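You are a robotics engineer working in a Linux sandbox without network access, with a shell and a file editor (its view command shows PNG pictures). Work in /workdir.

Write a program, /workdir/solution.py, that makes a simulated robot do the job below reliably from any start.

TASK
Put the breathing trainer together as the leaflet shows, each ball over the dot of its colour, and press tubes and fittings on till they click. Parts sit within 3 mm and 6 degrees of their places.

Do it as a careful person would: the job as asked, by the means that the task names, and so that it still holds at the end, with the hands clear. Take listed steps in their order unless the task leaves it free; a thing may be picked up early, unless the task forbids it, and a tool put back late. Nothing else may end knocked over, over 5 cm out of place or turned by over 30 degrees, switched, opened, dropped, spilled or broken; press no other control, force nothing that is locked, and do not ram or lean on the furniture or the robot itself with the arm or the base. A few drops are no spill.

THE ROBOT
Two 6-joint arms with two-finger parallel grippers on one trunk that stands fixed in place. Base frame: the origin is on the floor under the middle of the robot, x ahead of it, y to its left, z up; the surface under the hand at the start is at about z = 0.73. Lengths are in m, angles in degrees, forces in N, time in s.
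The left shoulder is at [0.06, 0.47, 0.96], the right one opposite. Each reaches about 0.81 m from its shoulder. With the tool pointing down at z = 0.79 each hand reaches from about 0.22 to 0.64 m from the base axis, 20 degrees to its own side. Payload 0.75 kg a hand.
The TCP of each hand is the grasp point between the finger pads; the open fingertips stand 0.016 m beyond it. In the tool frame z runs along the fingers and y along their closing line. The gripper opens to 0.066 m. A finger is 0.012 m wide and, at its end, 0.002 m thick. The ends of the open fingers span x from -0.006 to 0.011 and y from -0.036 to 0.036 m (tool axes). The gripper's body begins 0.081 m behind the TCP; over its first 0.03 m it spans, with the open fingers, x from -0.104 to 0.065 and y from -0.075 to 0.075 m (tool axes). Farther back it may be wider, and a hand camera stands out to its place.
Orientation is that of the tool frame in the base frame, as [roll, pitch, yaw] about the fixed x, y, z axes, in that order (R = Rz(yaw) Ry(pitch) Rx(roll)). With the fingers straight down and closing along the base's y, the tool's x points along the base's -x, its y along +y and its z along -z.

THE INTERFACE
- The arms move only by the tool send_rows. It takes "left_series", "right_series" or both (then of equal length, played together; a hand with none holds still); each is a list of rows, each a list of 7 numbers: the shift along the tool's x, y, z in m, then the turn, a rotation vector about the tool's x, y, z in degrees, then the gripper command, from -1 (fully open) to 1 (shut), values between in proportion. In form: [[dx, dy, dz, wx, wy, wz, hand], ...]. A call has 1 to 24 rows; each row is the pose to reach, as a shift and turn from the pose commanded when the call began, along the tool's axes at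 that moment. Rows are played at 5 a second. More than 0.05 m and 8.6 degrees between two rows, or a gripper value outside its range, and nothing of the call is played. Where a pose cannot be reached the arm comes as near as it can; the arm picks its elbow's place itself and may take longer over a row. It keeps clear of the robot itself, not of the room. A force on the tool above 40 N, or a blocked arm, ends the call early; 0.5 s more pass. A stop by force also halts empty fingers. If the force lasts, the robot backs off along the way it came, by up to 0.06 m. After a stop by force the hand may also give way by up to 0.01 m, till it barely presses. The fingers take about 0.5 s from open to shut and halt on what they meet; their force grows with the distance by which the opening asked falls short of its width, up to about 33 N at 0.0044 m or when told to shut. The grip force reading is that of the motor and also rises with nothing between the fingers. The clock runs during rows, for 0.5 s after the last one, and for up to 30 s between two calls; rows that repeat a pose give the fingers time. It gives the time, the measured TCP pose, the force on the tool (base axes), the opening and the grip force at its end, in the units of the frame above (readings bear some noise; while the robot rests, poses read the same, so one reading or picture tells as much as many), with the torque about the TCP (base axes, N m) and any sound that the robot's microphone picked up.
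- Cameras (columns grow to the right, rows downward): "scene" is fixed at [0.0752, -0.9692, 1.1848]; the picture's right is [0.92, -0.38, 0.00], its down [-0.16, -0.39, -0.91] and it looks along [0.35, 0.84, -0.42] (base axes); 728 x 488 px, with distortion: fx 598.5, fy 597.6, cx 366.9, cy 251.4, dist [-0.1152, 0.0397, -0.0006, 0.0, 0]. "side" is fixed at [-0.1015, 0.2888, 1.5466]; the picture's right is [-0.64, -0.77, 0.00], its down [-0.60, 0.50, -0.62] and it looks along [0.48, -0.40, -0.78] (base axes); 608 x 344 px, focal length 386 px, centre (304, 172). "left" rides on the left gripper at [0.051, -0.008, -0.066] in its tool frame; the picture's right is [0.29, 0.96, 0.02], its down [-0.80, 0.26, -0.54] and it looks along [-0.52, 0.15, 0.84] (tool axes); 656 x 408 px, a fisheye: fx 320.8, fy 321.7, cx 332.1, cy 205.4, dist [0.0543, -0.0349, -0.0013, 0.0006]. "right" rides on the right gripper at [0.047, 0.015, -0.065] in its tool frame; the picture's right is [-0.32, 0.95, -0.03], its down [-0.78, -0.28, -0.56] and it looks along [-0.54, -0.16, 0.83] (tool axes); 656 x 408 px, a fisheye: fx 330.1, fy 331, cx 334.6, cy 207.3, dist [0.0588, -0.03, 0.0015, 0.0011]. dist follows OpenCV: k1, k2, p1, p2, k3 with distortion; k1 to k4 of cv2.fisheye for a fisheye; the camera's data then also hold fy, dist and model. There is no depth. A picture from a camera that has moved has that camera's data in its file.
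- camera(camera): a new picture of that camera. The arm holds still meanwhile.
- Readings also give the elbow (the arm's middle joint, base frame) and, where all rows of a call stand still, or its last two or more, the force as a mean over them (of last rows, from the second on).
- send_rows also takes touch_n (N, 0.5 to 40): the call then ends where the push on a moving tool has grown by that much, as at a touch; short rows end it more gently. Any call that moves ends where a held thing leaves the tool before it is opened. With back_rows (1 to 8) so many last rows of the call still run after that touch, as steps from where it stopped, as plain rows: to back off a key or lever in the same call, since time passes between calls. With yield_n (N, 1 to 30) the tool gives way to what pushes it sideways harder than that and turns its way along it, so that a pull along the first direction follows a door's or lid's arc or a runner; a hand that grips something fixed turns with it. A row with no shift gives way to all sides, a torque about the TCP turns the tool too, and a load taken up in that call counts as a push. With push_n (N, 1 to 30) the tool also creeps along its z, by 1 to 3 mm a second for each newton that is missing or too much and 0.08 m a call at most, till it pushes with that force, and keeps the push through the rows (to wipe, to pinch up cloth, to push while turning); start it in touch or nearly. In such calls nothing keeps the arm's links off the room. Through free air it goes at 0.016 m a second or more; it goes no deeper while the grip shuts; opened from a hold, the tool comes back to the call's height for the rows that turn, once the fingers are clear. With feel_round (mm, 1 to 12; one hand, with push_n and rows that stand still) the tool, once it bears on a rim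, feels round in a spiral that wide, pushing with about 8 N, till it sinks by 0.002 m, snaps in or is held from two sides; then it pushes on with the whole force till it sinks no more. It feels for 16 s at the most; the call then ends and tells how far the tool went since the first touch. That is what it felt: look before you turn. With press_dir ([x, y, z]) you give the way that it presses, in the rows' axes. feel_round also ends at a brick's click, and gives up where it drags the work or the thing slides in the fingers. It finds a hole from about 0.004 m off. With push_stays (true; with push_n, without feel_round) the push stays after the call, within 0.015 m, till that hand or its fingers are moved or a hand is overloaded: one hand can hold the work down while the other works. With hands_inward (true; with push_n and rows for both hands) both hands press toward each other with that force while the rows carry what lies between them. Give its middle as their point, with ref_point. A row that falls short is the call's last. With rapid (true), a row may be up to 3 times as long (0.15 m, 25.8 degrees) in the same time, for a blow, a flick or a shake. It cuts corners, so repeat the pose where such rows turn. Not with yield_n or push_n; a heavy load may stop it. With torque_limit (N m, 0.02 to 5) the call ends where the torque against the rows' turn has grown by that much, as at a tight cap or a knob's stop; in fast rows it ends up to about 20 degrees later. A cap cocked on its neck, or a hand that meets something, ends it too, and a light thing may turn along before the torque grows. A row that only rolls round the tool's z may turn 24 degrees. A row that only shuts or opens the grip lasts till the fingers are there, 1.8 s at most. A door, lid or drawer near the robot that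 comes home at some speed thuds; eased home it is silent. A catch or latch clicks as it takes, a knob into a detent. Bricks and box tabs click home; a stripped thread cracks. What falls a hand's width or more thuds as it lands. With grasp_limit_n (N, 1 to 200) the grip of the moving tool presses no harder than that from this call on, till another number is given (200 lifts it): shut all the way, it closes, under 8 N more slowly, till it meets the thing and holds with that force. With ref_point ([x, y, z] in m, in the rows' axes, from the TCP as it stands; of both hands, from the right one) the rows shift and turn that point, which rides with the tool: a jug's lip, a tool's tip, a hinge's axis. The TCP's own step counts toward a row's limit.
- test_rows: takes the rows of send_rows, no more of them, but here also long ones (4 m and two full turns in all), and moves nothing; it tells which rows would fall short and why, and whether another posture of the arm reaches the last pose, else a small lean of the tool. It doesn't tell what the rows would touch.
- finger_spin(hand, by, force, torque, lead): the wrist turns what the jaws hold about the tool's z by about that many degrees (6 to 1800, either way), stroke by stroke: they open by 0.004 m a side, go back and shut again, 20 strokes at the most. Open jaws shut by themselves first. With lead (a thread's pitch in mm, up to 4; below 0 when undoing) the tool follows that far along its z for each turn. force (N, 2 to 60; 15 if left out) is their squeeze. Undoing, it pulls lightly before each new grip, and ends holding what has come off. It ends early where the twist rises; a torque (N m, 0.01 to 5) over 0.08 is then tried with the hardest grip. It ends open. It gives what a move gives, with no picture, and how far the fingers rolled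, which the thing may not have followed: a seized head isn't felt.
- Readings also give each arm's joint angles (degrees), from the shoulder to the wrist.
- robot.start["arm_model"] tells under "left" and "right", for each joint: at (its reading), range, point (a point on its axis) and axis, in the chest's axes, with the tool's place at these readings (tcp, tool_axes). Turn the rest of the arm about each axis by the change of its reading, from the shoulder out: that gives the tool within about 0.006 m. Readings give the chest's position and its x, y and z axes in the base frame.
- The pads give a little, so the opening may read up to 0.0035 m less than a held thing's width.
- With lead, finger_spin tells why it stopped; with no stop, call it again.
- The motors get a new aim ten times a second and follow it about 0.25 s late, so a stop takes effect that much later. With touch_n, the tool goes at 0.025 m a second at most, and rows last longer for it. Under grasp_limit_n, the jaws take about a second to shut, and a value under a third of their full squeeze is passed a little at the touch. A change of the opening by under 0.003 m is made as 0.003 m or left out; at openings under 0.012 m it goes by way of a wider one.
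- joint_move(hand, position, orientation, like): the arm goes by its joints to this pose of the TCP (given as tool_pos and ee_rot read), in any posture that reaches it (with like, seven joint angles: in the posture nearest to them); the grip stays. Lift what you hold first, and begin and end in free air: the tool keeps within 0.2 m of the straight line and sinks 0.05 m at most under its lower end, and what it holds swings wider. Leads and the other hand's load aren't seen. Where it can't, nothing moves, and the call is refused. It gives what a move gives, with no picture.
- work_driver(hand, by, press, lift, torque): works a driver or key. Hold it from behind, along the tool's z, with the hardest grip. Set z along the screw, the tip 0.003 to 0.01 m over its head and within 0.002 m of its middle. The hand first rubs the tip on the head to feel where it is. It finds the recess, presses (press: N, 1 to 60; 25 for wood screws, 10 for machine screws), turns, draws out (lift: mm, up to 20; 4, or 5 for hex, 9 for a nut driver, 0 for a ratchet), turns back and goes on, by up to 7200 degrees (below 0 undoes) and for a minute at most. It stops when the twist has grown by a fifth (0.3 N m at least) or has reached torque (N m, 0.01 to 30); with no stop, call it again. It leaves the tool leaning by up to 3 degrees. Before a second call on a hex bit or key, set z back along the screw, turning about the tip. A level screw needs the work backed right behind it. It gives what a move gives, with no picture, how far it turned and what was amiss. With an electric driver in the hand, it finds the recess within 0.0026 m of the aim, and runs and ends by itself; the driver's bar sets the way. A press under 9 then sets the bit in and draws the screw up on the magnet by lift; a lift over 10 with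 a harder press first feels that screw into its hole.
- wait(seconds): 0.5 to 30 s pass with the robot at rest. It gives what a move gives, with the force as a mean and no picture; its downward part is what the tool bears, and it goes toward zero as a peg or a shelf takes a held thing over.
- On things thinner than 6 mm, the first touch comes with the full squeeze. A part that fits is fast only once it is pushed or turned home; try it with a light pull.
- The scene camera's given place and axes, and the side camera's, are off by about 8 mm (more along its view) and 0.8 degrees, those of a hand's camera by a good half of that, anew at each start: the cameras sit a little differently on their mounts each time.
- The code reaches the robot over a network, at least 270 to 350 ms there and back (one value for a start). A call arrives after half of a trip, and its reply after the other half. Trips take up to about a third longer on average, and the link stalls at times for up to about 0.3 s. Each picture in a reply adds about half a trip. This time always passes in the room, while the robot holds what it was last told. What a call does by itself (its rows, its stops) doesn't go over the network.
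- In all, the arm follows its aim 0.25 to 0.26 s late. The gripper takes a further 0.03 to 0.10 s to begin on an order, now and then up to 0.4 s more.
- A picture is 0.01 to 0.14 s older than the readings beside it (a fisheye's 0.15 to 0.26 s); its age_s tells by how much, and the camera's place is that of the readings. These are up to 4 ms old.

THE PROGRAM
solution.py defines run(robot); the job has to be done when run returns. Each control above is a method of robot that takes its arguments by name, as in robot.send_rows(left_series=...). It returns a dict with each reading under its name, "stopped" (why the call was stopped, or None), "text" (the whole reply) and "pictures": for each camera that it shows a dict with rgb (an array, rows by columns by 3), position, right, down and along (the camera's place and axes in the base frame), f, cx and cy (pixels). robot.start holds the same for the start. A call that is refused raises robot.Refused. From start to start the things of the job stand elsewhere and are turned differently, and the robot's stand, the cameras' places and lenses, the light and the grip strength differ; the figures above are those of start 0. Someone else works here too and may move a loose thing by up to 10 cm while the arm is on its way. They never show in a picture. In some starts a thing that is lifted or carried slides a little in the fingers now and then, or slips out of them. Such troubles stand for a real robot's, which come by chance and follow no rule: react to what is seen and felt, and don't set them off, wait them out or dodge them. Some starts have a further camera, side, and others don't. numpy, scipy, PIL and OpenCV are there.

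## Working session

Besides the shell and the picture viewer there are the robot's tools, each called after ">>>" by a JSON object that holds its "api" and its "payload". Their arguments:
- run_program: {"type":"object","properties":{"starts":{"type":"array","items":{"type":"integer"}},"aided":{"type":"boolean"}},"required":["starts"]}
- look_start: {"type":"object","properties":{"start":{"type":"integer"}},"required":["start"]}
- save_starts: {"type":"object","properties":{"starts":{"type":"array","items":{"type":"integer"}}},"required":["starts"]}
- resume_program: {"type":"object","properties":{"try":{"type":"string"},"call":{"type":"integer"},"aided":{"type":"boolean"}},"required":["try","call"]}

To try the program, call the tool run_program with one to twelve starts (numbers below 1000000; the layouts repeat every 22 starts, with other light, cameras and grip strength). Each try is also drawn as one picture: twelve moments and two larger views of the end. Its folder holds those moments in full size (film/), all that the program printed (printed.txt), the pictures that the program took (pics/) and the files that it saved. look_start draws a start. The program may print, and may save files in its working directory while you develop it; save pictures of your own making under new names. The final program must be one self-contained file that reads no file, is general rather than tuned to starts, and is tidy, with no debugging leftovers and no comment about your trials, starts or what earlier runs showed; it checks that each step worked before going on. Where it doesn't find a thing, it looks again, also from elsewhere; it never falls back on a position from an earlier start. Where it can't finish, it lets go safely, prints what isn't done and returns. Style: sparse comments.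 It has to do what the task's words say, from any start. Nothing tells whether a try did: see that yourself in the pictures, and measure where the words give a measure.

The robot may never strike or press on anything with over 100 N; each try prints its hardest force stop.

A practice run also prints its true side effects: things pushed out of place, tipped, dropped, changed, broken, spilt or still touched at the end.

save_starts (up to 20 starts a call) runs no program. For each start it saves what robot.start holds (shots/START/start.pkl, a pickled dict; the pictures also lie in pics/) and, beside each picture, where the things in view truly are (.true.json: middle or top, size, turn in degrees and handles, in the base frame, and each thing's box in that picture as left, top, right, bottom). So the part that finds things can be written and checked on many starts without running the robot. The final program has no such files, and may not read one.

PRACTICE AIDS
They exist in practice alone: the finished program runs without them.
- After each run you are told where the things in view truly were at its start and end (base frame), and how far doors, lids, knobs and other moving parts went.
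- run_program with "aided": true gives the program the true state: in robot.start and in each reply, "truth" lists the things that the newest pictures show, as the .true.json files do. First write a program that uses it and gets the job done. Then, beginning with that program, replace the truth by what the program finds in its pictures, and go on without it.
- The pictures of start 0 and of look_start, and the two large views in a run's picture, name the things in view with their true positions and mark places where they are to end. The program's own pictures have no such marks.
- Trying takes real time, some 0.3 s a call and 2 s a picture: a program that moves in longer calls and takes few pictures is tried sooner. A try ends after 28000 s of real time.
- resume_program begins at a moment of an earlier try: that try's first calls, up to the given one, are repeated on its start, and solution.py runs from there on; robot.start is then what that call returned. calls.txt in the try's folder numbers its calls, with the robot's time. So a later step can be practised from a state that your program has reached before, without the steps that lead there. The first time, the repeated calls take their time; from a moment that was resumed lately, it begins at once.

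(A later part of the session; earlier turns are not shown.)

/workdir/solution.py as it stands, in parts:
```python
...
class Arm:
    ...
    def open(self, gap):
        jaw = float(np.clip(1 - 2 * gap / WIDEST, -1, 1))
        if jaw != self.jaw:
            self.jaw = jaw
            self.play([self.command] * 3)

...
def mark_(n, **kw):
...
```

View /workdir/tmp/a.png

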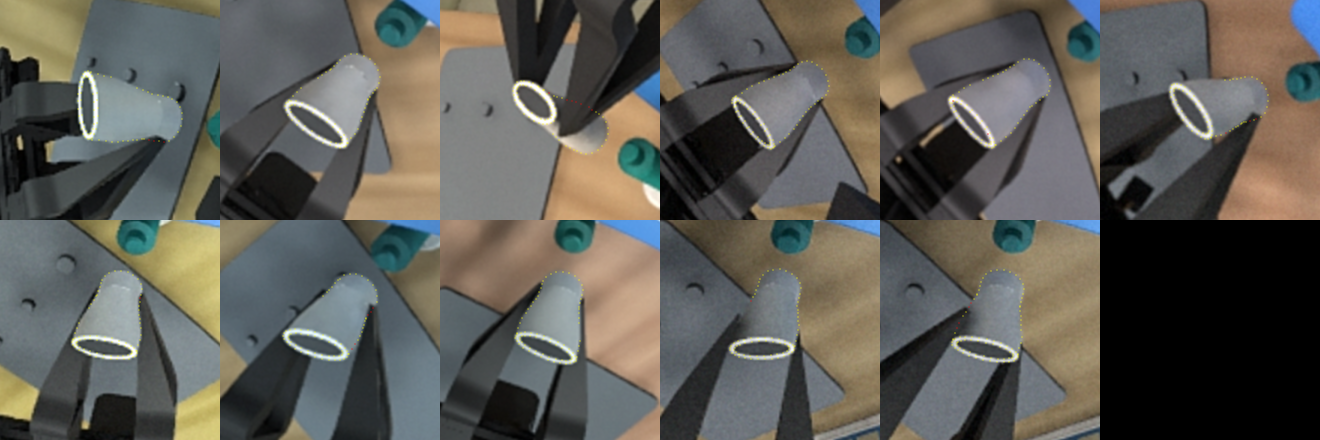

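```bash
cd /workdir; cat > fin.sh <<'E'
#!/bin/bash
cd /workdir; (cd src; cat $(cat order.txt)) | grep -v '^ *mark_(' > solution.py; python -c "import ast;ast.parse(open('/workdir/solution.py').read())"; grep -n mark_ solution.py; python dev/lint.py | tail -4; wc solution.py; awk 'length>125' solution.py | wc -l
E
chmod +x fin.sh; ./fin.sh; cat src/a_geom.py | head -30; cat src/g_find.py
```

```text
unused local fetch shape
unused globals {'_', 'DOT', 'run', 'LABEL'}
unused attrs set()
unknown attrs {'_replace', 'snug', 'shape', 'cost', 'thing', 'home', 'grip', 'name', 'STEPS', 'CORNERS', 'entry'}
  2107  13858 106182 solution.py
13
"""Assembles the three-ball breathing trainer with two arms and their hand cameras."""
import contextlib
import copy
import functools
import itertools
from collections import namedtuple

import cv2
import numpy as np
from numpy.linalg import inv, norm
from scipy.linalg import block_diag
from scipy.ndimage import maximum_filter
from scipy.optimize import least_squares
from scipy.spatial import ConvexHull
from scipy.spatial.transform import Rotation

MM = 0.001
DEG = np.pi / 180
EX, _, EZ = np.eye(3)


class Trouble(Exception):
    """A step failed in a way that a fresh attempt may cure."""


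# ---------------------------------------------------------------- geometry

def unit(v):
    return v / (norm(v, axis=-1, keepdims=True) + 1e-12)



# ---------------------------------------------------------------- finding the loose parts

BOARD = 5.5 * MM
RESTING = [15 * MM, 15 * MM, 2.5 * MM, 6 * DEG, 6 * DEG, 15 * DEG]
STILL = np.eye(4)[None]


def solid(things):
    return [thing for thing in things if thing[0] is not TUBE]


def lowest(shape, T):
    return apply(T, shape.size(shape.corners))[:, 2].min()


def lying(shape, z):
    """The ways in which a part rests on its side along x."""
    tilts = {SEAT: [(90, 0)], TUBE: [(90, 0)], NECK: [(90, 0)], MOUTHPIECE: [(97, 90), (85, 0)]}.get(shape, [])
    rests = [turn(1, tilt * DEG) @ turn(2, roll * DEG) for tilt, roll in tilts]
    return [shift(*-shape.middle(T)[:2], z - lowest(shape, T)) @ T for T in rests]


def guesses(views, shape, levels, area, fallen):
    """Ranked rough poses of the shape, for each way in which it may rest on each level; only a fallen seat lies."""
    half, full, ways = np.arange(0, 180, 6) * DEG, np.arange(0, 360, 10) * DEG, []
    for z in levels:
        ways.append(scan(views, shape, shift(0, 0, z), area, half if shape in (HEAD, MOUTHPIECE) else [0.0], 20,
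                         z + shape.size(shape.height) if shape in (SEAT, TUBE, MOUTHPIECE) else None))
        for rest in lying(shape, z) if fallen or shape is not SEAT else []:
            ways.append(scan(views, shape, rest, area, half if shape is TUBE else full, 20))
            if shape is TUBE:
                ways.append(scan(views, TUBE_CORE, rest, area, half, 20, cell=3 * MM))
    return [(rank, T) for rank, poses in enumerate(itertools.zip_longest(*ways)) for T in poses if T is not None]


def best_views(views, shape, T, count=4):
    def merit(view):
        eye = view.T[:3, 3] - shape.middle(T)
        return view.shows(apply(T, shape.size(shape.corners[::3]))).mean() ** 2 * unit(eye)[2] / norm(eye)
    ranked = sorted(((merit(v), k) for k, v in enumerate(views)), reverse=True)
    return [views[k] for m, k in ranked[:count] if m > 0.25 * ranked[0][0]]


def inside(shape, T):
    return shape.middle(T) + 4 * MM * np.r_[np.eye(3), -np.eye(3)]


def colour_at(views, P):
    """The median log colour at some points."""
    seen = np.concatenate([sample(v.blurred(0.8), v.pixels(P))[v.shows(P)] for v in views])
    return np.log(np.median(seen, 0) + 5) if len(seen) else np.zeros(3)


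def colour_name(colour, vividness=1.0):
    r, g, b = colour / vividness
    if r - g > 0.6 and r - b > 0.5 and r - g > g - b:
        return "red"
    if min(r, g) - b > max(0.6, 1.4 * abs(r - g)):
        return "yellow"
    return "green" if g - r > 0.35 and g - b > 0.1 else None


def colour_order(views, spots):
    """The names of the three colours as they show at three spots."""
    colours = [colour_at(views, p + 2.5 * MM * np.r_[np.eye(3), -np.eye(3)] * [1, 1, 0]) for p in spots]
    return max(itertools.permutations(COLOURS), key=lambda names: sum(unit(COLOURS[n]) @ c for n, c in zip(names, colours)))


def tube_score(views, T):
    """High only where both flanks show, with the upper band of a standing tube or both bands and the tint of a lying one."""
    support, seen = np.zeros(4), np.array([15, 15, 25, 25.0])
    for view in views:
        P, X, step, contrast = outline(view, TUBE, T)
        offset, strength, clear = measure(view, X, step, contrast, 2)
        z = P[:, 2] / TUBE.size(TUBE.height)
        kind = np.where(np.abs(z - 0.5) < 0.46, P[:, :2] @ P[0, :2] > 0, 2 + (z > 0.5))
        support += np.bincount(kind, strength * np.exp(-0.5 * (offset / 0.8) ** 2), 4)
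        seen += np.bincount(kind, clear, 4)
    flanks, bands = (support / seen).reshape(2, 2)
    if T[2, 2] > 0.7:
        return 1.4 * np.sqrt(flanks.min() * bands[1])
    return 1.2 * np.cbrt(flanks.min() * bands.mean() * rate(views, TUBE_CORE, T, STILL, 3.5)[0])


def likelihood(views, shape, fit):
    """The score of a fit seen from above, where the white fittings are brighter than what they lie on."""
    if shape in (FILTER, MOUTHPIECE):
        return Fit(views, Shape(shape.pieces, WHITE, shape.marks, shape.bands, shape.inner), fit.T, RESTING, (3, 2)).score
    return tube_score(views, fit.T) if shape is TUBE else fit.score


def refine(views, shape, T, spread=RESTING, reaches=(7, 5, 3, 2, 2), tilts=()):
    """The best fit from starts near T; a ball has to have its colour, too."""
    starts = [T]
    if shape is TUBE and abs(T[2, 2]) < 0.5:
        starts = T @ nudges(np.zeros(3), None, None, (8 * MM, 4 * MM), None, None, None)
    elif shape is TUBE:
        starts = T @ nudges(np.zeros(3), (4 * MM, 4 * MM), (4 * MM, 4 * MM), None, None, None, None)
    elif shape in (SEAT, FILTER):
        about = shift(shape.size(0.7 * shape.height * EZ)) @ turn(2, np.arange(0, 360, 60) * DEG)
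        starts += [S for tilt in tilts for S in T @ about @ turn(0, tilt) @ inv(about)]
    fits = [Fit(views, shape, start, spread, reaches) for start in starts]
    fit = max(fits, key=lambda f: f.score - 0.2 * angle_between(f.T[:3, 2], T[:3, 2]))
    if isinstance(shape, Ball):
        fit.score *= BALLS.get(colour_name(colour_at(views, inside(shape, fit.T)))) is shape
    return fit


def legibility(views, T):
    """How well the lettering on the head reads if the head lies at T."""
    ink = np.zeros((32, 272), np.float32)
    for word, first, last in LETTERING:
        glyphs = cv2.putText(np.zeros((80, 400), np.uint8), word, (10, 60), cv2.FONT_HERSHEY_SIMPLEX, 2, 255, 8)
        x, y, w, h = cv2.boundingRect(glyphs)
        ink[6:26, 136 + 2 * first:136 + 2 * last] = cv2.resize(glyphs[y:y + h, x:x + w], (2 * (last - first), 20))
    top = np.stack(np.broadcast_arrays(np.arange(-72, 72, 0.5), np.arange(11, -11, -0.5)[:, None], HEAD.height), -1)
    top = apply(T, HEAD.size(top))

    def detail(image):
        return cv2.GaussianBlur(image, (0, 0), 1.5) - cv2.GaussianBlur(image, (0, 0), 10, sigmaY=1.5)

    seen = [detail(sample(v.blurred(0.3)[..., 0], v.pixels(top))) * cv2.erode(np.float32(v.shows(top)), np.ones((5, 31)))
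            for v in views]
    return sum(cv2.matchTemplate(image, detail(ink), cv2.TM_CCORR_NORMED).max() for image in seen)


def overlap(a, b):
    (shape, T), (other, pose) = a, b
    spine = apply(T, shape.size(np.outer(np.linspace(0.15, 0.85, 8) * shape.height, EZ)))
    return other.distance(apply(inv(pose), spine)).min() < 4 * MM


def candidates(views, shape, count, poses, taken):
    """Scored fits from ranked rough poses, going on past the first few until so many are sure."""
    sure = []
    for rank, T in poses:
        if rank >= count + 3 and len(sure) >= count:
            break
        near = [] if any(overlap((shape, T), other) for other in taken + sure * (rank > 2)) else best_views(views, shape, T)
        if near:
            fit = refine(near, shape, T, tilts=[17 * DEG])
            score = likelihood(near, shape, fit) * (1 if len(near) > 1 else 0.75)
            if score > 0.44 and not any(overlap((shape, fit.T), other) for other in sure):
                sure.append((shape, fit.T))
            yield score, shape, fit.T, near


def find_parts(views, wanted, table, area, taken, known, fallen=False):
    """Poses for as many of the wanted shapes as show, each in a place of its own; the clear ones come last.

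    Known parts of other shapes are kept unless a wanted one fits better in their place.
    """
    found, wanted, others = [], list(wanted), [thing for thing in known if thing[0] not in wanted]
    for clear in (False, True):
        fits, kept = [fit for shape, T in others for fit in candidates(views, shape, 1, [(0, T)], [])], []
        for shape in dict.fromkeys(s for s in wanted if (s is TUBE) == clear):
            poses = [(0, T) for s, T in known if s is shape] + guesses(views, shape, [table, table + BOARD], area, fallen)
            fits += candidates(views, shape, wanted.count(shape), poses, taken + found)
        for score, shape, T, near in sorted(fits, key=lambda f: -f[0]):
            if score < 0.37 or any(overlap((shape, T), other) for other in taken + found + kept):
                continue
            if shape in wanted:
                if shape is HEAD and legibility(near, T) < legibility(near, T @ turn(2, np.pi)):
                    T = T @ turn(2, np.pi)
                wanted.remove(shape)
                found.append((shape, T))
            elif any(s is shape for s, _ in others):
                kept.append((shape, T))
        views = [v.without(solid(found)) for v in views]
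    return found + [thing for thing in others if not any(overlap(thing, other) for other in found)]


def find_fixtures(views, table):
    """The two boards, the room that the neighbouring kit takes up beyond the second, and the leaflet."""
    found = []
    for shape, area in zip(BOARDS, (((0.28, 0.58), (-0.1, 0.34)), ((0.28, 0.6), (-0.54, -0.12)))):
        plate = Shape(shape.pieces[:1], shape.contrast)
        starts = scan(views, plate, shift(0, 0, table), area, np.arange(-36, 37, 2) * DEG, 3, cell=3 * MM)
        fits = [Fit(views, plate, T, [10 * MM, 10 * MM, MM, 0.2 * DEG, 0.2 * DEG, 3 * DEG], (5, 3, 2)) for T in starts]
        found += [(shape, f.T) for f in sorted(fits, key=lambda f: -f.score)[:1] if f.score > 0.3]
    found += [(OTHER_KIT, shift(T[:3, 3])) for shape, T in found if shape is BOARDS[1]]
    T = shift(0.61, -0.13, table) @ turn(2, -np.pi / 2) @ turn(0, 60 * DEG) @ shift(0, 0.1485, 0)
    moves = nudges(T[:3, 3], (0.13, 0.01), (0.225, 0.0125), None, None, None, (16 * DEG, 4 * DEG))
    T = moves[rate(views, LEAFLET, T, moves, 6.0).argmax()] @ T
    fit = Fit(views, LEAFLET, T, [20 * MM, 20 * MM, 3 * MM, 0.3 * DEG, DEG, 4 * DEG], (9, 6, 4, 3))
    return found + [(LEAFLET, fit.T) if fit.score > 0.35 else UNSEEN[1]]
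```

>>> {"api": "run_program", "payload": {"starts": [300,301,302,303,304,305,306,307,308,309]}}

```text
start 300: the program ran to its end; ended at 947 s after 563 calls; force stops 0; side effects: none; picture: runs/029_start300/film.png
truly, at the start (base frame, m): breathing trainer base middle [0.448, -0.027, 0.779], turned -85.0 degrees; ball seat middle [0.408, 0.247, 0.739], turned -129.0 degrees; red ball middle [0.284, 0.218, 0.734], turned 121.0 degrees; ball seat middle [0.443, 0.23, 0.739], turned -54.0 degrees; yellow ball middle [0.3, -0.001, 0.734], turned 179.0 degrees; ball seat middle [0.455, 0.092, 0.733], turned -57.0 degrees; green ball middle [0.309, 0.293, 0.74], turned -53.0 degrees; clear tube middle [0.45, 0.303, 0.744], turned -139.0 degrees; clear tube middle [0.528, 0.245, 0.745], turned 80.0 degrees; clear tube middle [0.542, 0.136, 0.745], turned 161.0 degrees; trainer head middle [0.465, -0.239, 0.74], turned -42.0 degrees; round filter middle [0.339, -0.352, 0.747], turned -94.0 degrees; ribbed neck middle [0.318, -0.214, 0.739], turned -63.0 degrees; flat mouthpiece middle [0.283, -0.144, 0.731], turned 121.0 degrees; white tube board middle [0.431, 0.211, 0.729], turned -90.0 degrees; muslin cloth middle [0.565, 0.442, 0.745], its own corners [[0.586, 0.451, 0.723], [0.549, 0.332, 0.723], [0.634, 0.391, 0.723], [0.568, 0.568, 0.723]], 25% lying open
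truly, at the end (base frame, m): breathing trainer base middle [0.422, 0.0, 0.779], turned 21.0 degrees; ball seat middle [0.433, 0.024, 0.75], turned 24.0 degrees; red ball middle [0.393, 0.009, 0.771], turned -141.0 degrees; ball seat middle [0.474, 0.04, 0.75], turned 12.0 degrees; yellow ball middle [0.433, 0.024, 0.771], turned 172.0 degrees; ball seat middle [0.393, 0.009, 0.75], turned -82.0 degrees; green ball middle [0.474, 0.04, 0.771], turned -82.0 degrees; clear tube middle [0.392, 0.009, 0.788], turned 106.0 degrees; clear tube middle [0.475, 0.04, 0.788], turned 105.0 degrees; clear tube middle [0.434, 0.025, 0.788], turned 88.0 degrees; trainer head middle [0.416, 0.018, 0.84], turned 21.0 degrees; round filter middle [0.378, -0.045, 0.766], turned -150.0 degrees; ribbed neck middle [0.378, -0.045, 0.807], turned -137.0 degrees; flat mouthpiece middle [0.378, -0.045, 0.852], turned -159.0 degrees; filter cap middle [0.559, -0.534, 0.743], turned -97.0 degrees; knurled air nozzle middle [0.55, -0.603, 0.744], turned -97.0 degrees
The trainer is put together.

start 301: the program ran to its end; ended at 918 s after 572 calls; force stops 0; side effects: none; picture: runs/029_start301/film.png
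truly, at the start (base frame, m): breathing trainer base middle [0.454, -0.053, 0.782], turned 48.0 degrees; ball seat middle [0.448, 0.288, 0.735], turned 137.0 degrees; red ball middle [0.328, 0.186, 0.742], turned 17.0 degrees; ball seat middle [0.466, 0.18, 0.741], turned 125.0 degrees; yellow ball middle [0.287, 0.06, 0.736], turned 107.0 degrees; ball seat middle [0.469, 0.104, 0.741], turned 109.0 degrees; green ball middle [0.33, 0.228, 0.742], turned 83.0 degrees; clear tube middle [0.509, 0.255, 0.746], turned -22.0 degrees; clear tube middle [0.423, 0.225, 0.747], turned -63.0 degrees; clear tube middle [0.587, 0.167, 0.745], turned -99.0 degrees; trainer head middle [0.448, -0.382, 0.742], turned 95.0 degrees; round filter middle [0.306, -0.421, 0.749], turned -127.0 degrees; ribbed neck middle [0.333, -0.212, 0.739], turned 89.0 degrees; flat mouthpiece middle [0.384, -0.355, 0.739], turned 0.0 degrees; white tube board middle [0.443, 0.166, 0.731], turned -90.0 degrees; grey fittings board middle [0.412, -0.325, 0.731], turned -87.0 degrees
truly, at the end (base frame, m): breathing trainer base middle [0.373, -0.042, 0.782], turned 29.0 degrees; ball seat middle [0.341, -0.037, 0.753], turned -45.0 degrees; red ball middle [0.328, 0.186, 0.742], turned 16.0 degrees; ball seat middle [0.38, -0.015, 0.753], turned -162.0 degrees; yellow ball middle [0.287, 0.06, 0.736], turned 107.0 degrees; ball seat middle [0.419, 0.007, 0.753], turned 64.0 degrees; green ball middle [0.33, 0.228, 0.742], turned 83.0 degrees; clear tube middle [0.38, -0.015, 0.791], turned 116.0 degrees; clear tube middle [0.341, -0.037, 0.791], turned 51.0 degrees; clear tube middle [0.587, 0.167, 0.745], turned -99.0 degrees; trainer head middle [0.448, -0.382, 0.742], turned 95.0 degrees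; round filter middle [0.306, -0.421, 0.749], turned -127.0 degrees; ribbed neck middle [0.333, -0.212, 0.739], turned 89.0 degrees; flat mouthpiece middle [0.384, -0.355, 0.739], turned 0.0 degrees; felt filter middle [0.535, -0.582, 0.74], turned -45.0 degrees; jet cone middle [0.578, -0.539, 0.749], turned -45.0 degrees
Not done: tube for the green ball, red ball, yellow ball, green ball, head, filter, neck, mouthpiece, final check (no hand can get at the part).

start 302: the program ran to its end; ended at 984 s after 586 calls; force stops 0; side effects: none; picture: runs/029_start302/film.png
truly, at the start (base frame, m): breathing trainer base middle [0.406, 0.023, 0.794], turned -170.0 degrees; ball seat middle [0.39, 0.23, 0.754], turned -144.0 degrees; red ball middle [0.498, 0.34, 0.754], turned -35.0 degrees; ball seat middle [0.287, 0.317, 0.752], turned 106.0 degrees; yellow ball middle [0.295, 0.133, 0.749], turned -174.0 degrees; ball seat middle [0.481, 0.138, 0.748], turned -70.0 degrees; green ball middle [0.281, 0.235, 0.749], turned 169.0 degrees; clear tube middle [0.386, 0.302, 0.759], turned -119.0 degrees; clear tube middle [0.554, 0.264, 0.759], turned -152.0 degrees; clear tube middle [0.577, 0.157, 0.754], turned -40.0 degrees; trainer head middle [0.526, -0.201, 0.754], turned -87.0 degrees; round filter middle [0.468, -0.187, 0.761], turned 2.0 degrees; ribbed neck middle [0.453, -0.329, 0.753], turned -17.0 degrees; flat mouthpiece middle [0.457, -0.263, 0.752], turned 31.0 degrees; grey fittings board middle [0.479, -0.218, 0.743], turned -75.0 degrees; white tube board middle [0.431, 0.247, 0.744], turned -84.0 degrees
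truly, at the end (base frame, m): breathing trainer base middle [0.382, 0.006, 0.794], turned 69.0 degrees; ball seat middle [0.372, 0.031, 0.765], turned -151.0 degrees; red ball middle [0.355, -0.011, 0.785], turned -20.0 degrees; ball seat middle [0.387, 0.071, 0.765], turned 126.0 degrees; yellow ball middle [0.372, 0.031, 0.785], turned 133.0 degrees; ball seat middle [0.355, -0.011, 0.765], turned 162.0 degrees; green ball middle [0.387, 0.071, 0.785], turned 47.0 degrees; clear tube middle [0.371, 0.031, 0.803], turned 27.0 degrees; clear tube middle [0.355, -0.011, 0.803], turned 88.0 degrees; clear tube middle [0.387, 0.072, 0.803], turned 24.0 degrees; trainer head middle [0.364, 0.013, 0.855], turned 69.0 degrees; round filter middle [0.387, -0.058, 0.781], turned 70.0 degrees; ribbed neck middle [0.387, -0.058, 0.822], turned -40.0 degrees; flat mouthpiece middle [0.387, -0.058, 0.867], turned 70.0 degrees; muslin cloth middle [0.539, 0.492, 0.759], its own corners [[0.559, 0.502, 0.738], [0.535, 0.381, 0.738], [0.613, 0.448, 0.738], [0.528, 0.617, 0.738]], 25% lying open; filter cap middle [0.655, -0.514, 0.756], turned -86.0 degrees
The trainer is put together.

start 303: the program ran to its end; ended at 990 s after 591 calls; force stops 0; side effects: none; picture: runs/029_start303/film.png
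truly, at the start (base frame, m): breathing trainer base middle [0.529, -0.038, 0.795], turned -19.0 degrees; ball seat middle [0.487, 0.332, 0.748], turned 9.0 degrees; red ball middle [0.569, 0.302, 0.755], turned -60.0 degrees; ball seat middle [0.429, 0.175, 0.754], turned -20.0 degrees; yellow ball middle [0.391, 0.118, 0.755], turned -58.0 degrees; ball seat middle [0.483, 0.097, 0.748], turned 38.0 degrees; green ball middle [0.452, 0.241, 0.755], turned -116.0 degrees; clear tube middle [0.325, 0.377, 0.754], turned -91.0 degrees; clear tube middle [0.345, 0.243, 0.76], turned 85.0 degrees; clear tube middle [0.623, 0.289, 0.754], turned 2.0 degrees; trainer head middle [0.544, -0.355, 0.754], turned 62.0 degrees; round filter middle [0.502, -0.231, 0.762], turned 175.0 degrees; ribbed neck middle [0.391, -0.304, 0.754], turned 142.0 degrees; flat mouthpiece middle [0.337, -0.266, 0.747], turned 130.0 degrees; white tube board middle [0.452, 0.209, 0.744], turned -85.0 degrees; muslin cloth middle [0.563, 0.452, 0.759], its own corners [[0.583, 0.462, 0.737], [0.558, 0.341, 0.737], [0.637, 0.407, 0.737], [0.554, 0.577, 0.737]], 25% lying open
truly, at the end (base frame, m): breathing trainer base middle [0.385, -0.013, 0.795], turned 51.0 degrees; ball seat middle [0.354, -0.021, 0.766], turned 30.0 degrees; red ball middle [0.354, -0.021, 0.786], turned -120.0 degrees; ball seat middle [0.382, 0.014, 0.766], turned 47.0 degrees; yellow ball middle [0.382, 0.014, 0.786], turned -10.0 degrees; ball seat middle [0.41, 0.05, 0.766], turned 28.0 degrees; green ball middle [0.41, 0.05, 0.786], turned 102.0 degrees; clear tube middle [0.411, 0.05, 0.804], turned -166.0 degrees; clear tube middle [0.354, -0.021, 0.804], turned 153.0 degrees; clear tube middle [0.382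, 0.014, 0.804], turned 110.0 degrees; trainer head middle [0.37, -0.001, 0.858], turned 51.0 degrees; round filter middle [0.37, -0.077, 0.782], turned 79.0 degrees; ribbed neck middle [0.37, -0.077, 0.824], turned -97.0 degrees; flat mouthpiece middle [0.369, -0.076, 0.87], turned -149.0 degrees; muslin cloth middle [0.563, 0.452, 0.759], its own corners [[0.583, 0.462, 0.737], [0.558, 0.341, 0.737], [0.637, 0.407, 0.737], [0.554, 0.577, 0.737]], 25% lying open; knurled air nozzle middle [0.619, -0.453, 0.756], turned -134.0 degrees
The trainer is put together.

start 304: the program ran to its end; ended at 1054 s after 648 calls; force stops 0; side effects: none; picture: runs/029_start304/film.png
truly, at the start (base frame, m): breathing trainer base middle [0.511, -0.045, 0.796], turned 159.0 degrees; ball seat middle [0.349, 0.236, 0.756], turned -78.0 degrees; red ball middle [0.254, 0.295, 0.751], turned -139.0 degrees; ball seat middle [0.287, 0.246, 0.756], turned -151.0 degrees; yellow ball middle [0.345, 0.086, 0.751], turned -31.0 degrees; ball seat middle [0.435, 0.168, 0.756], turned -93.0 degrees; green ball middle [0.38, 0.304, 0.757], turned -36.0 degrees; clear tube middle [0.534, 0.295, 0.762], turned 148.0 degrees; clear tube middle [0.399, 0.202, 0.762], turned -60.0 degrees; clear tube middle [0.573, 0.099, 0.756], turned -42.0 degrees; trainer head middle [0.536, -0.319, 0.757], turned -41.0 degrees; round filter middle [0.345, -0.163, 0.758], turned 5.0 degrees; ribbed neck middle [0.367, -0.312, 0.756], turned -98.0 degrees; flat mouthpiece middle [0.338, -0.383, 0.748], turned 111.0 degrees; grey fittings board middle [0.477, -0.257, 0.746], turned -81.0 degrees; white tube board middle [0.415, 0.22, 0.746], turned -86.0 degrees
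truly, at the end (base frame, m): breathing trainer base middle [0.451, -0.025, 0.796], turned 63.0 degrees; ball seat middle [0.442, 0.001, 0.767], turned -1.0 degrees; red ball middle [0.422, -0.039, 0.788], turned 39.0 degrees; ball seat middle [0.422, -0.039, 0.767], turned -58.0 degrees; yellow ball middle [0.442, 0.001, 0.788], turned 154.0 degrees; ball seat middle [0.463, 0.04, 0.767], turned 150.0 degrees; green ball middle [0.463, 0.04, 0.788], turned -138.0 degrees; clear tube middle [0.442, 0.001, 0.805], turned 100.0 degrees; clear tube middle [0.422, -0.038, 0.805], turned 87.0 degrees; clear tube middle [0.463, 0.041, 0.805], turned -91.0 degrees; trainer head middle [0.433, -0.016, 0.858], turned 62.0 degrees; round filter middle [0.448, -0.089, 0.783], turned -37.0 degrees; ribbed neck middle [0.448, -0.089, 0.824], turned -95.0 degrees; flat mouthpiece middle [0.448, -0.089, 0.869], turned 63.0 degrees; muslin cloth middle [0.511, 0.461, 0.761], its own corners [[0.531, 0.472, 0.74], [0.509, 0.35, 0.74], [0.586, 0.419, 0.74], [0.498, 0.586, 0.74]], 25% lying open; felt filter middle [0.539, -0.493, 0.756], turned -75.0 degrees
The trainer is put together.

start 305: the program ran to its end; ended at 953 s after 584 calls; force stops 0; side effects: none; picture: runs/029_start305/film.png
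truly, at the start (base frame, m): breathing trainer base middle [0.446, -0.083, 0.791], turned 11.0 degrees; ball seat middle [0.318, 0.256, 0.745], turned -56.0 degrees; red ball middle [0.308, 0.136, 0.746], turned 92.0 degrees; ball seat middle [0.414, 0.254, 0.745], turned 43.0 degrees; yellow ball middle [0.296, 0.029, 0.746], turned 72.0 degrees; ball seat middle [0.432, 0.05, 0.751], turned 148.0 degrees; green ball middle [0.471, 0.155, 0.752], turned -157.0 degrees; clear tube middle [0.555, 0.174, 0.788], turned 34.0 degrees; clear tube middle [0.545, 0.112, 0.788], turned -48.0 degrees; clear tube middle [0.662, 0.216, 0.751], turned -124.0 degrees; trainer head middle [0.482, -0.38, 0.752], turned 46.0 degrees; round filter middle [0.43, -0.268, 0.758], turned -30.0 degrees; ribbed neck middle [0.276, -0.217, 0.745], turned 20.0 degrees; flat mouthpiece middle [0.296, -0.441, 0.743], turned -108.0 degrees; grey fittings board middle [0.436, -0.328, 0.741], turned -92.0 degrees; white tube board middle [0.46, 0.127, 0.741], turned -100.0 degrees
truly, at the end (base frame, m): breathing trainer base middle [0.358, -0.061, 0.791], turned 30.0 degrees; ball seat middle [0.364, -0.035, 0.762], turned 77.0 degrees; red ball middle [0.327, -0.056, 0.782], turned -178.0 degrees; ball seat middle [0.327, -0.056, 0.762], turned -137.0 degrees; yellow ball middle [0.364, -0.035, 0.782], turned -26.0 degrees; ball seat middle [0.403, -0.013, 0.762], turned 74.0 degrees; green ball middle [0.403, -0.013, 0.782], turned 4.0 degrees; clear tube middle [0.327, -0.057, 0.8], turned -57.0 degrees; clear tube middle [0.365, -0.035, 0.8], turned -94.0 degrees; clear tube middle [0.403, -0.013, 0.8], turned -26.0 degrees; trainer head middle [0.348, -0.044, 0.851], turned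 31.0 degrees; round filter middle [0.322, -0.113, 0.778], turned 0.0 degrees; ribbed neck middle [0.322, -0.113, 0.818], turned -120.0 degrees; flat mouthpiece middle [0.322, -0.113, 0.863], turned -148.0 degrees; filter cap middle [0.505, -0.595, 0.753], turned -92.0 degrees; felt filter middle [0.507, -0.533, 0.751], turned -92.0 degrees
The trainer is put together.

start 306: the program ran to its end; ended at 990 s after 603 calls; force stops 0; side effects: none; picture: runs/029_start306/film.png
truly, at the start (base frame, m): breathing trainer base middle [0.486, -0.052, 0.783], turned -127.0 degrees; ball seat middle [0.266, 0.306, 0.738], turned -131.0 degrees; red ball middle [0.303, 0.2, 0.744], turned 53.0 degrees; ball seat middle [0.36, 0.192, 0.743], turned -156.0 degrees; yellow ball middle [0.326, 0.153, 0.744], turned 149.0 degrees; ball seat middle [0.469, 0.109, 0.743], turned -124.0 degrees; green ball middle [0.331, 0.301, 0.739], turned 125.0 degrees; clear tube middle [0.523, 0.244, 0.749], turned -179.0 degrees; clear tube middle [0.389, 0.298, 0.747], turned 37.0 degrees; clear tube middle [0.589, 0.254, 0.743], turned -122.0 degrees; trainer head middle [0.481, -0.279, 0.744], turned 91.0 degrees; round filter middle [0.322, -0.389, 0.751], turned -104.0 degrees; ribbed neck middle [0.316, -0.334, 0.744], turned 102.0 degrees; flat mouthpiece middle [0.271, -0.254, 0.736], turned -174.0 degrees; white tube board middle [0.414, 0.188, 0.734], turned -86.0 degrees; grey fittings board middle [0.426, -0.302, 0.733], turned -76.0 degrees
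truly, at the end (base frame, m): breathing trainer base middle [0.345, -0.037, 0.783], turned 22.0 degrees; ball seat middle [0.356, -0.012, 0.755], turned -22.0 degrees; red ball middle [0.315, -0.029, 0.774], turned -10.0 degrees; ball seat middle [0.315, -0.029, 0.755], turned -29.0 degrees; yellow ball middle [0.356, -0.012, 0.774], turned 30.0 degrees; ball seat middle [0.396, 0.004, 0.755], turned -39.0 degrees; green ball middle [0.396, 0.004, 0.774], turned 65.0 degrees; clear tube middle [0.355, -0.012, 0.792], turned 71.0 degrees; clear tube middle [0.315, -0.029, 0.792], turned 41.0 degrees; clear tube middle [0.395, 0.004, 0.792], turned 67.0 degrees; trainer head middle [0.338, -0.019, 0.843], turned 23.0 degrees; round filter middle [0.303, -0.083, 0.77], turned 112.0 degrees; ribbed neck middle [0.303, -0.083, 0.81], turned -22.0 degrees; flat mouthpiece middle [0.303, -0.083, 0.854], turned -157.0 degrees; muslin cloth middle [0.536, 0.441, 0.749], its own corners [[0.557, 0.451, 0.728], [0.528, 0.33, 0.728], [0.609, 0.395, 0.728], [0.531, 0.567, 0.728]], 25% lying open; filter cap middle [0.578, -0.524, 0.748], turned -87.0 degrees
The trainer is put together.

start 307: the program ran to its end; ended at 1105 s after 648 calls; force stops 0; side effects: none; picture: runs/029_start307/film.png
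truly, at the start (base frame, m): breathing trainer base middle [0.495, -0.021, 0.779], turned 92.0 degrees; ball seat middle [0.339, 0.283, 0.739], turned -153.0 degrees; red ball middle [0.39, 0.147, 0.74], turned -142.0 degrees; ball seat middle [0.448, 0.272, 0.739], turned 39.0 degrees; yellow ball middle [0.402, 0.24, 0.74], turned 98.0 degrees; ball seat middle [0.398, 0.04, 0.733], turned 84.0 degrees; green ball middle [0.502, 0.344, 0.734], turned 125.0 degrees; clear tube middle [0.378, 0.341, 0.742], turned 148.0 degrees; clear tube middle [0.651, 0.161, 0.739], turned -59.0 degrees; clear tube middle [0.546, 0.106, 0.744], turned 79.0 degrees; trainer head middle [0.501, -0.246, 0.74], turned 76.0 degrees; round filter middle [0.311, -0.216, 0.747], turned 6.0 degrees; ribbed neck middle [0.29, -0.337, 0.734], turned 168.0 degrees; flat mouthpiece middle [0.406, -0.257, 0.737], turned 80.0 degrees; white tube board middle [0.452, 0.212, 0.729], turned -99.0 degrees; grey fittings board middle [0.428, -0.238, 0.729], turned -99.0 degrees
truly, at the end (base frame, m): breathing trainer base middle [0.453, -0.023, 0.779], turned 38.0 degrees; ball seat middle [0.456, 0.004, 0.75], turned 110.0 degrees; red ball middle [0.422, -0.023, 0.77], turned -43.0 degrees; ball seat middle [0.422, -0.023, 0.75], turned -85.0 degrees; yellow ball middle [0.456, 0.004, 0.77], turned -48.0 degrees; ball seat middle [0.491, 0.031, 0.75], turned 123.0 degrees; green ball middle [0.491, 0.031, 0.77], turned 28.0 degrees; clear tube middle [0.422, -0.023, 0.788], turned 65.0 degrees; clear tube middle [0.491, 0.031, 0.788], turned 19.0 degrees; clear tube middle [0.456, 0.004, 0.788], turned 110.0 degrees; trainer head middle [0.441, -0.008, 0.839], turned 39.0 degrees;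 round filter middle [0.424, -0.079, 0.766], turned -120.0 degrees; ribbed neck middle [0.424, -0.079, 0.807], turned -67.0 degrees; flat mouthpiece middle [0.425, -0.079, 0.851], turned -141.0 degrees; filter cap middle [0.461, -0.544, 0.741], turned -95.0 degrees; felt filter middle [0.467, -0.482, 0.738], turned -95.0 degrees
The trainer is put together.

start 308: the program ran to its end; ended at 1057 s after 619 calls; force stops 0; side effects: none; picture: runs/029_start308/film.png
truly, at the start (base frame, m): breathing trainer base middle [0.386, -0.19, 0.785], turned -176.0 degrees; ball seat middle [0.427, 0.029, 0.745], turned 6.0 degrees; red ball middle [0.373, 0.015, 0.746], turned -85.0 degrees; ball seat middle [0.275, 0.154, 0.74], turned -77.0 degrees; yellow ball middle [0.261, -0.069, 0.741], turned 150.0 degrees; ball seat middle [0.362, -0.075, 0.74], turned -167.0 degrees; green ball middle [0.499, 0.119, 0.746], turned 168.0 degrees; clear tube middle [0.45, 0.146, 0.748], turned -24.0 degrees; clear tube middle [0.384, 0.095, 0.751], turned -126.0 degrees; clear tube middle [0.586, 0.101, 0.745], turned -60.0 degrees; trainer head middle [0.424, -0.453, 0.746], turned 118.0 degrees; round filter middle [0.295, -0.449, 0.753], turned 65.0 degrees; ribbed neck middle [0.243, -0.498, 0.745], turned -163.0 degrees; flat mouthpiece middle [0.37, -0.499, 0.744], turned -28.0 degrees; white tube board middle [0.414, 0.038, 0.736], turned -94.0 degrees; grey fittings board middle [0.371, -0.443, 0.736], turned -88.0 degrees
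truly, at the end (base frame, m): breathing trainer base middle [0.333, -0.166, 0.785], turned 18.0 degrees; ball seat middle [0.345, -0.142, 0.757], turned -155.0 degrees; red ball middle [0.305, -0.156, 0.776], turned 170.0 degrees; ball seat middle [0.385, -0.129, 0.757], turned 1.0 degrees; yellow ball middle [0.345, -0.142, 0.776], turned -154.0 degrees; ball seat middle [0.305, -0.156, 0.757], turned -27.0 degrees; green ball middle [0.385, -0.129, 0.776], turned -90.0 degrees; clear tube middle [0.304, -0.156, 0.793], turned 88.0 degrees; clear tube middle [0.385, -0.129, 0.793], turned 67.0 degrees; clear tube middle [0.345, -0.142, 0.793], turned 78.0 degrees; trainer head middle [0.327, -0.148, 0.844], turned 19.0 degrees; round filter middle [0.288, -0.208, 0.772], turned -50.0 degrees; ribbed neck middle [0.288, -0.208, 0.811], turned 16.0 degrees; flat mouthpiece middle [0.288, -0.208, 0.855], turned -162.0 degrees; grey fittings board middle [0.371, -0.443, 0.736], turned -88.0 degrees; felt filter middle [0.434, -0.673, 0.746], turned -84.0 degrees
The trainer is put together.

start 309: the program ran to its end; ended at 1365 s after 840 calls; force stops 0; side effects: none; picture: runs/029_start309/film.png
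truly, at the start (base frame, m): breathing trainer base middle [0.418, -0.034, 0.785], turned 19.0 degrees; ball seat middle [0.368, 0.228, 0.745], turned 24.0 degrees; red ball middle [0.304, 0.143, 0.746], turned 155.0 degrees; ball seat middle [0.415, 0.148, 0.745], turned 105.0 degrees; yellow ball middle [0.352, 0.18, 0.746], turned -33.0 degrees; ball seat middle [0.428, 0.109, 0.745], turned 69.0 degrees; green ball middle [0.256, 0.253, 0.74], turned 84.0 degrees; clear tube middle [0.51, 0.19, 0.75], turned -99.0 degrees; clear tube middle [0.413, 0.349, 0.745], turned -98.0 degrees; clear tube middle [0.565, 0.12, 0.745], turned 26.0 degrees; trainer head middle [0.47, -0.262, 0.746], turned 3.0 degrees; round filter middle [0.353, -0.242, 0.752], turned 145.0 degrees; ribbed neck middle [0.463, -0.42, 0.742], turned -12.0 degrees; flat mouthpiece middle [0.331, -0.358, 0.743], turned -43.0 degrees; white tube board middle [0.403, 0.162, 0.735], turned -86.0 degrees; grey fittings board middle [0.456, -0.3, 0.735], turned -97.0 degrees
truly, at the end (base frame, m): breathing trainer base middle [0.419, -0.034, 0.785], turned 19.0 degrees; ball seat middle [0.472, 0.004, 0.756], turned 152.0 degrees; red ball middle [0.389, -0.024, 0.776], turned -125.0 degrees; ball seat middle [0.389, -0.024, 0.756], turned 78.0 degrees; yellow ball middle [0.43, -0.01, 0.776], turned -167.0 degrees; ball seat middle [0.43, -0.01, 0.756], turned -138.0 degrees; green ball middle [0.472, 0.004, 0.776], turned -148.0 degrees; clear tube middle [0.472, 0.004, 0.794], turned 69.0 degrees; clear tube middle [0.43, -0.01, 0.794], turned -179.0 degrees; clear tube middle [0.389, -0.024, 0.794], turned -170.0 degrees; trainer head middle [0.412, -0.016, 0.845], turned 20.0 degrees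; round filter middle [0.373, -0.078, 0.772], turned -15.0 degrees; ribbed neck middle [0.373, -0.078, 0.812], turned -142.0 degrees; flat mouthpiece middle [0.373, -0.078, 0.856], turned -161.0 degrees; muslin cloth middle [0.52, 0.403, 0.75], its own corners [[0.541, 0.412, 0.729], [0.511, 0.291, 0.729], [0.592, 0.355, 0.729], [0.514, 0.528, 0.729]], 25% lying open; filter cap middle [0.605, -0.562, 0.748], turned -100.0 degrees
The trainer is put together.
```

```bash
cd /workdir; cp solution.py tmp/final_029.py; ls runs/029_start303; ls runs/029_start303/pics | tail -40 | tr '\n' ' '; tail -75 runs/029_start303/calls.txt | cut -c1-110
```

```text
calls.txt
film
film.png
pics
printed.txt
solution.py
520_right.json 520_right.png 528_right.json 528_right.png 533_right.json 533_right.png 536_right.json 536_right.png 553_right.json 553_right.png 557_right.json 557_right.png 563_right.json 563_right.png 569_right.json 569_right.png 572_left.json 572_left.png 575_right.json 575_right.png 577_left.json 577_left.png 581_left.json 581_left.png 598_right.json 598_right.png 602_right.json 602_right.png 608_right.json 608_right.png 616_left.json 616_left.png 620_right.json 620_right.png 624_right.json 624_right.png 629_left.json 629_left.png 643_left.json 643_left.png 517 853.6 s wait
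518 853.9 s camera
519 857.0 s joint_move
520 858.4 s wait
521 858.7 s camera
522 860.9 s send_rows
523 862.3 s wait
524 862.6 s camera
525 864.8 s wait
526 865.1 s camera
527 867.0 s joint_move
528 871.4 s joint_move
529 872.7 s wait
530 873.1 s camera
531 875.2 s send_rows
532 876.9 s send_rows
533 878.7 s send_rows
534 884.1 s send_rows
535 886.0 s send_rows
536 887.9 s send_rows
537 889.7 s send_rows
538 891.4 s send_rows
539 894.2 s send_rows
540 898.9 s joint_move
541 900.1 s joint_move
542 904.2 s joint_move
543 905.4 s joint_move
544 907.0 s send_rows
545 908.4 s wait
546 908.7 s camera
547 910.5 s send_rows
548 911.8 s joint_move
549 913.1 s wait
550 913.5 s camera
551 915.1 s send_rows
552 917.1 s send_rows
553 918.7 s send_rows
554 921.0 s send_rows
555 922.3 s wait
556 922.6 s camera
557 926.5 s send_rows
558 927.5 s joint_move
559 930.8 s send_rows
560 931.8 s joint_move
561 934.8 s joint_move
562 935.9 s joint_move
563 937.2 s wait
564 937.6 s camera
565 939.2 s joint_move
566 942.0 s joint_move
567 943.4 s wait
568 943.7 s camera
569 946.2 s send_rows
570 947.5 s wait
571 947.9 s camera
572 950.0 s joint_move
573 952.7 s joint_move
574 954.0 s joint_move
575 955.3 s wait
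576 955.6 s camera
577 957.6 s send_rows
578 959.5 s send_rows
579 961.3 s send_rows
580 966.8 s send_rows
581 968.6 s send_rows
582 970.5 s send_rows
583 972.3 s send_rows
584 974.1 s send_rows
585 975.8 s send_rows
586 978.5 s send_rows
587 980.9 s joint_move
588 982.7 s joint_move
589 984.0 s wait
590 984.4 s camera
591 989.4 s joint_move
```

```bash
cd /workdir; python - <<'E'
import cv2,numpy as np
fs='598_right 602_right 608_right 616_left 620_right 629_left'.split()
ims=[cv2.resize(cv2.imread(f'runs/029_start303/pics/{f}.png'),None,fx=.8,fy=.8,interpolation=cv2.INTER_AREA) for f in fs]
cv2.imwrite('tmp/a.png',np.vstack([np.hstack(ims[:3]),np.hstack(ims[3:])]))
E
```

```text
(no output)
```

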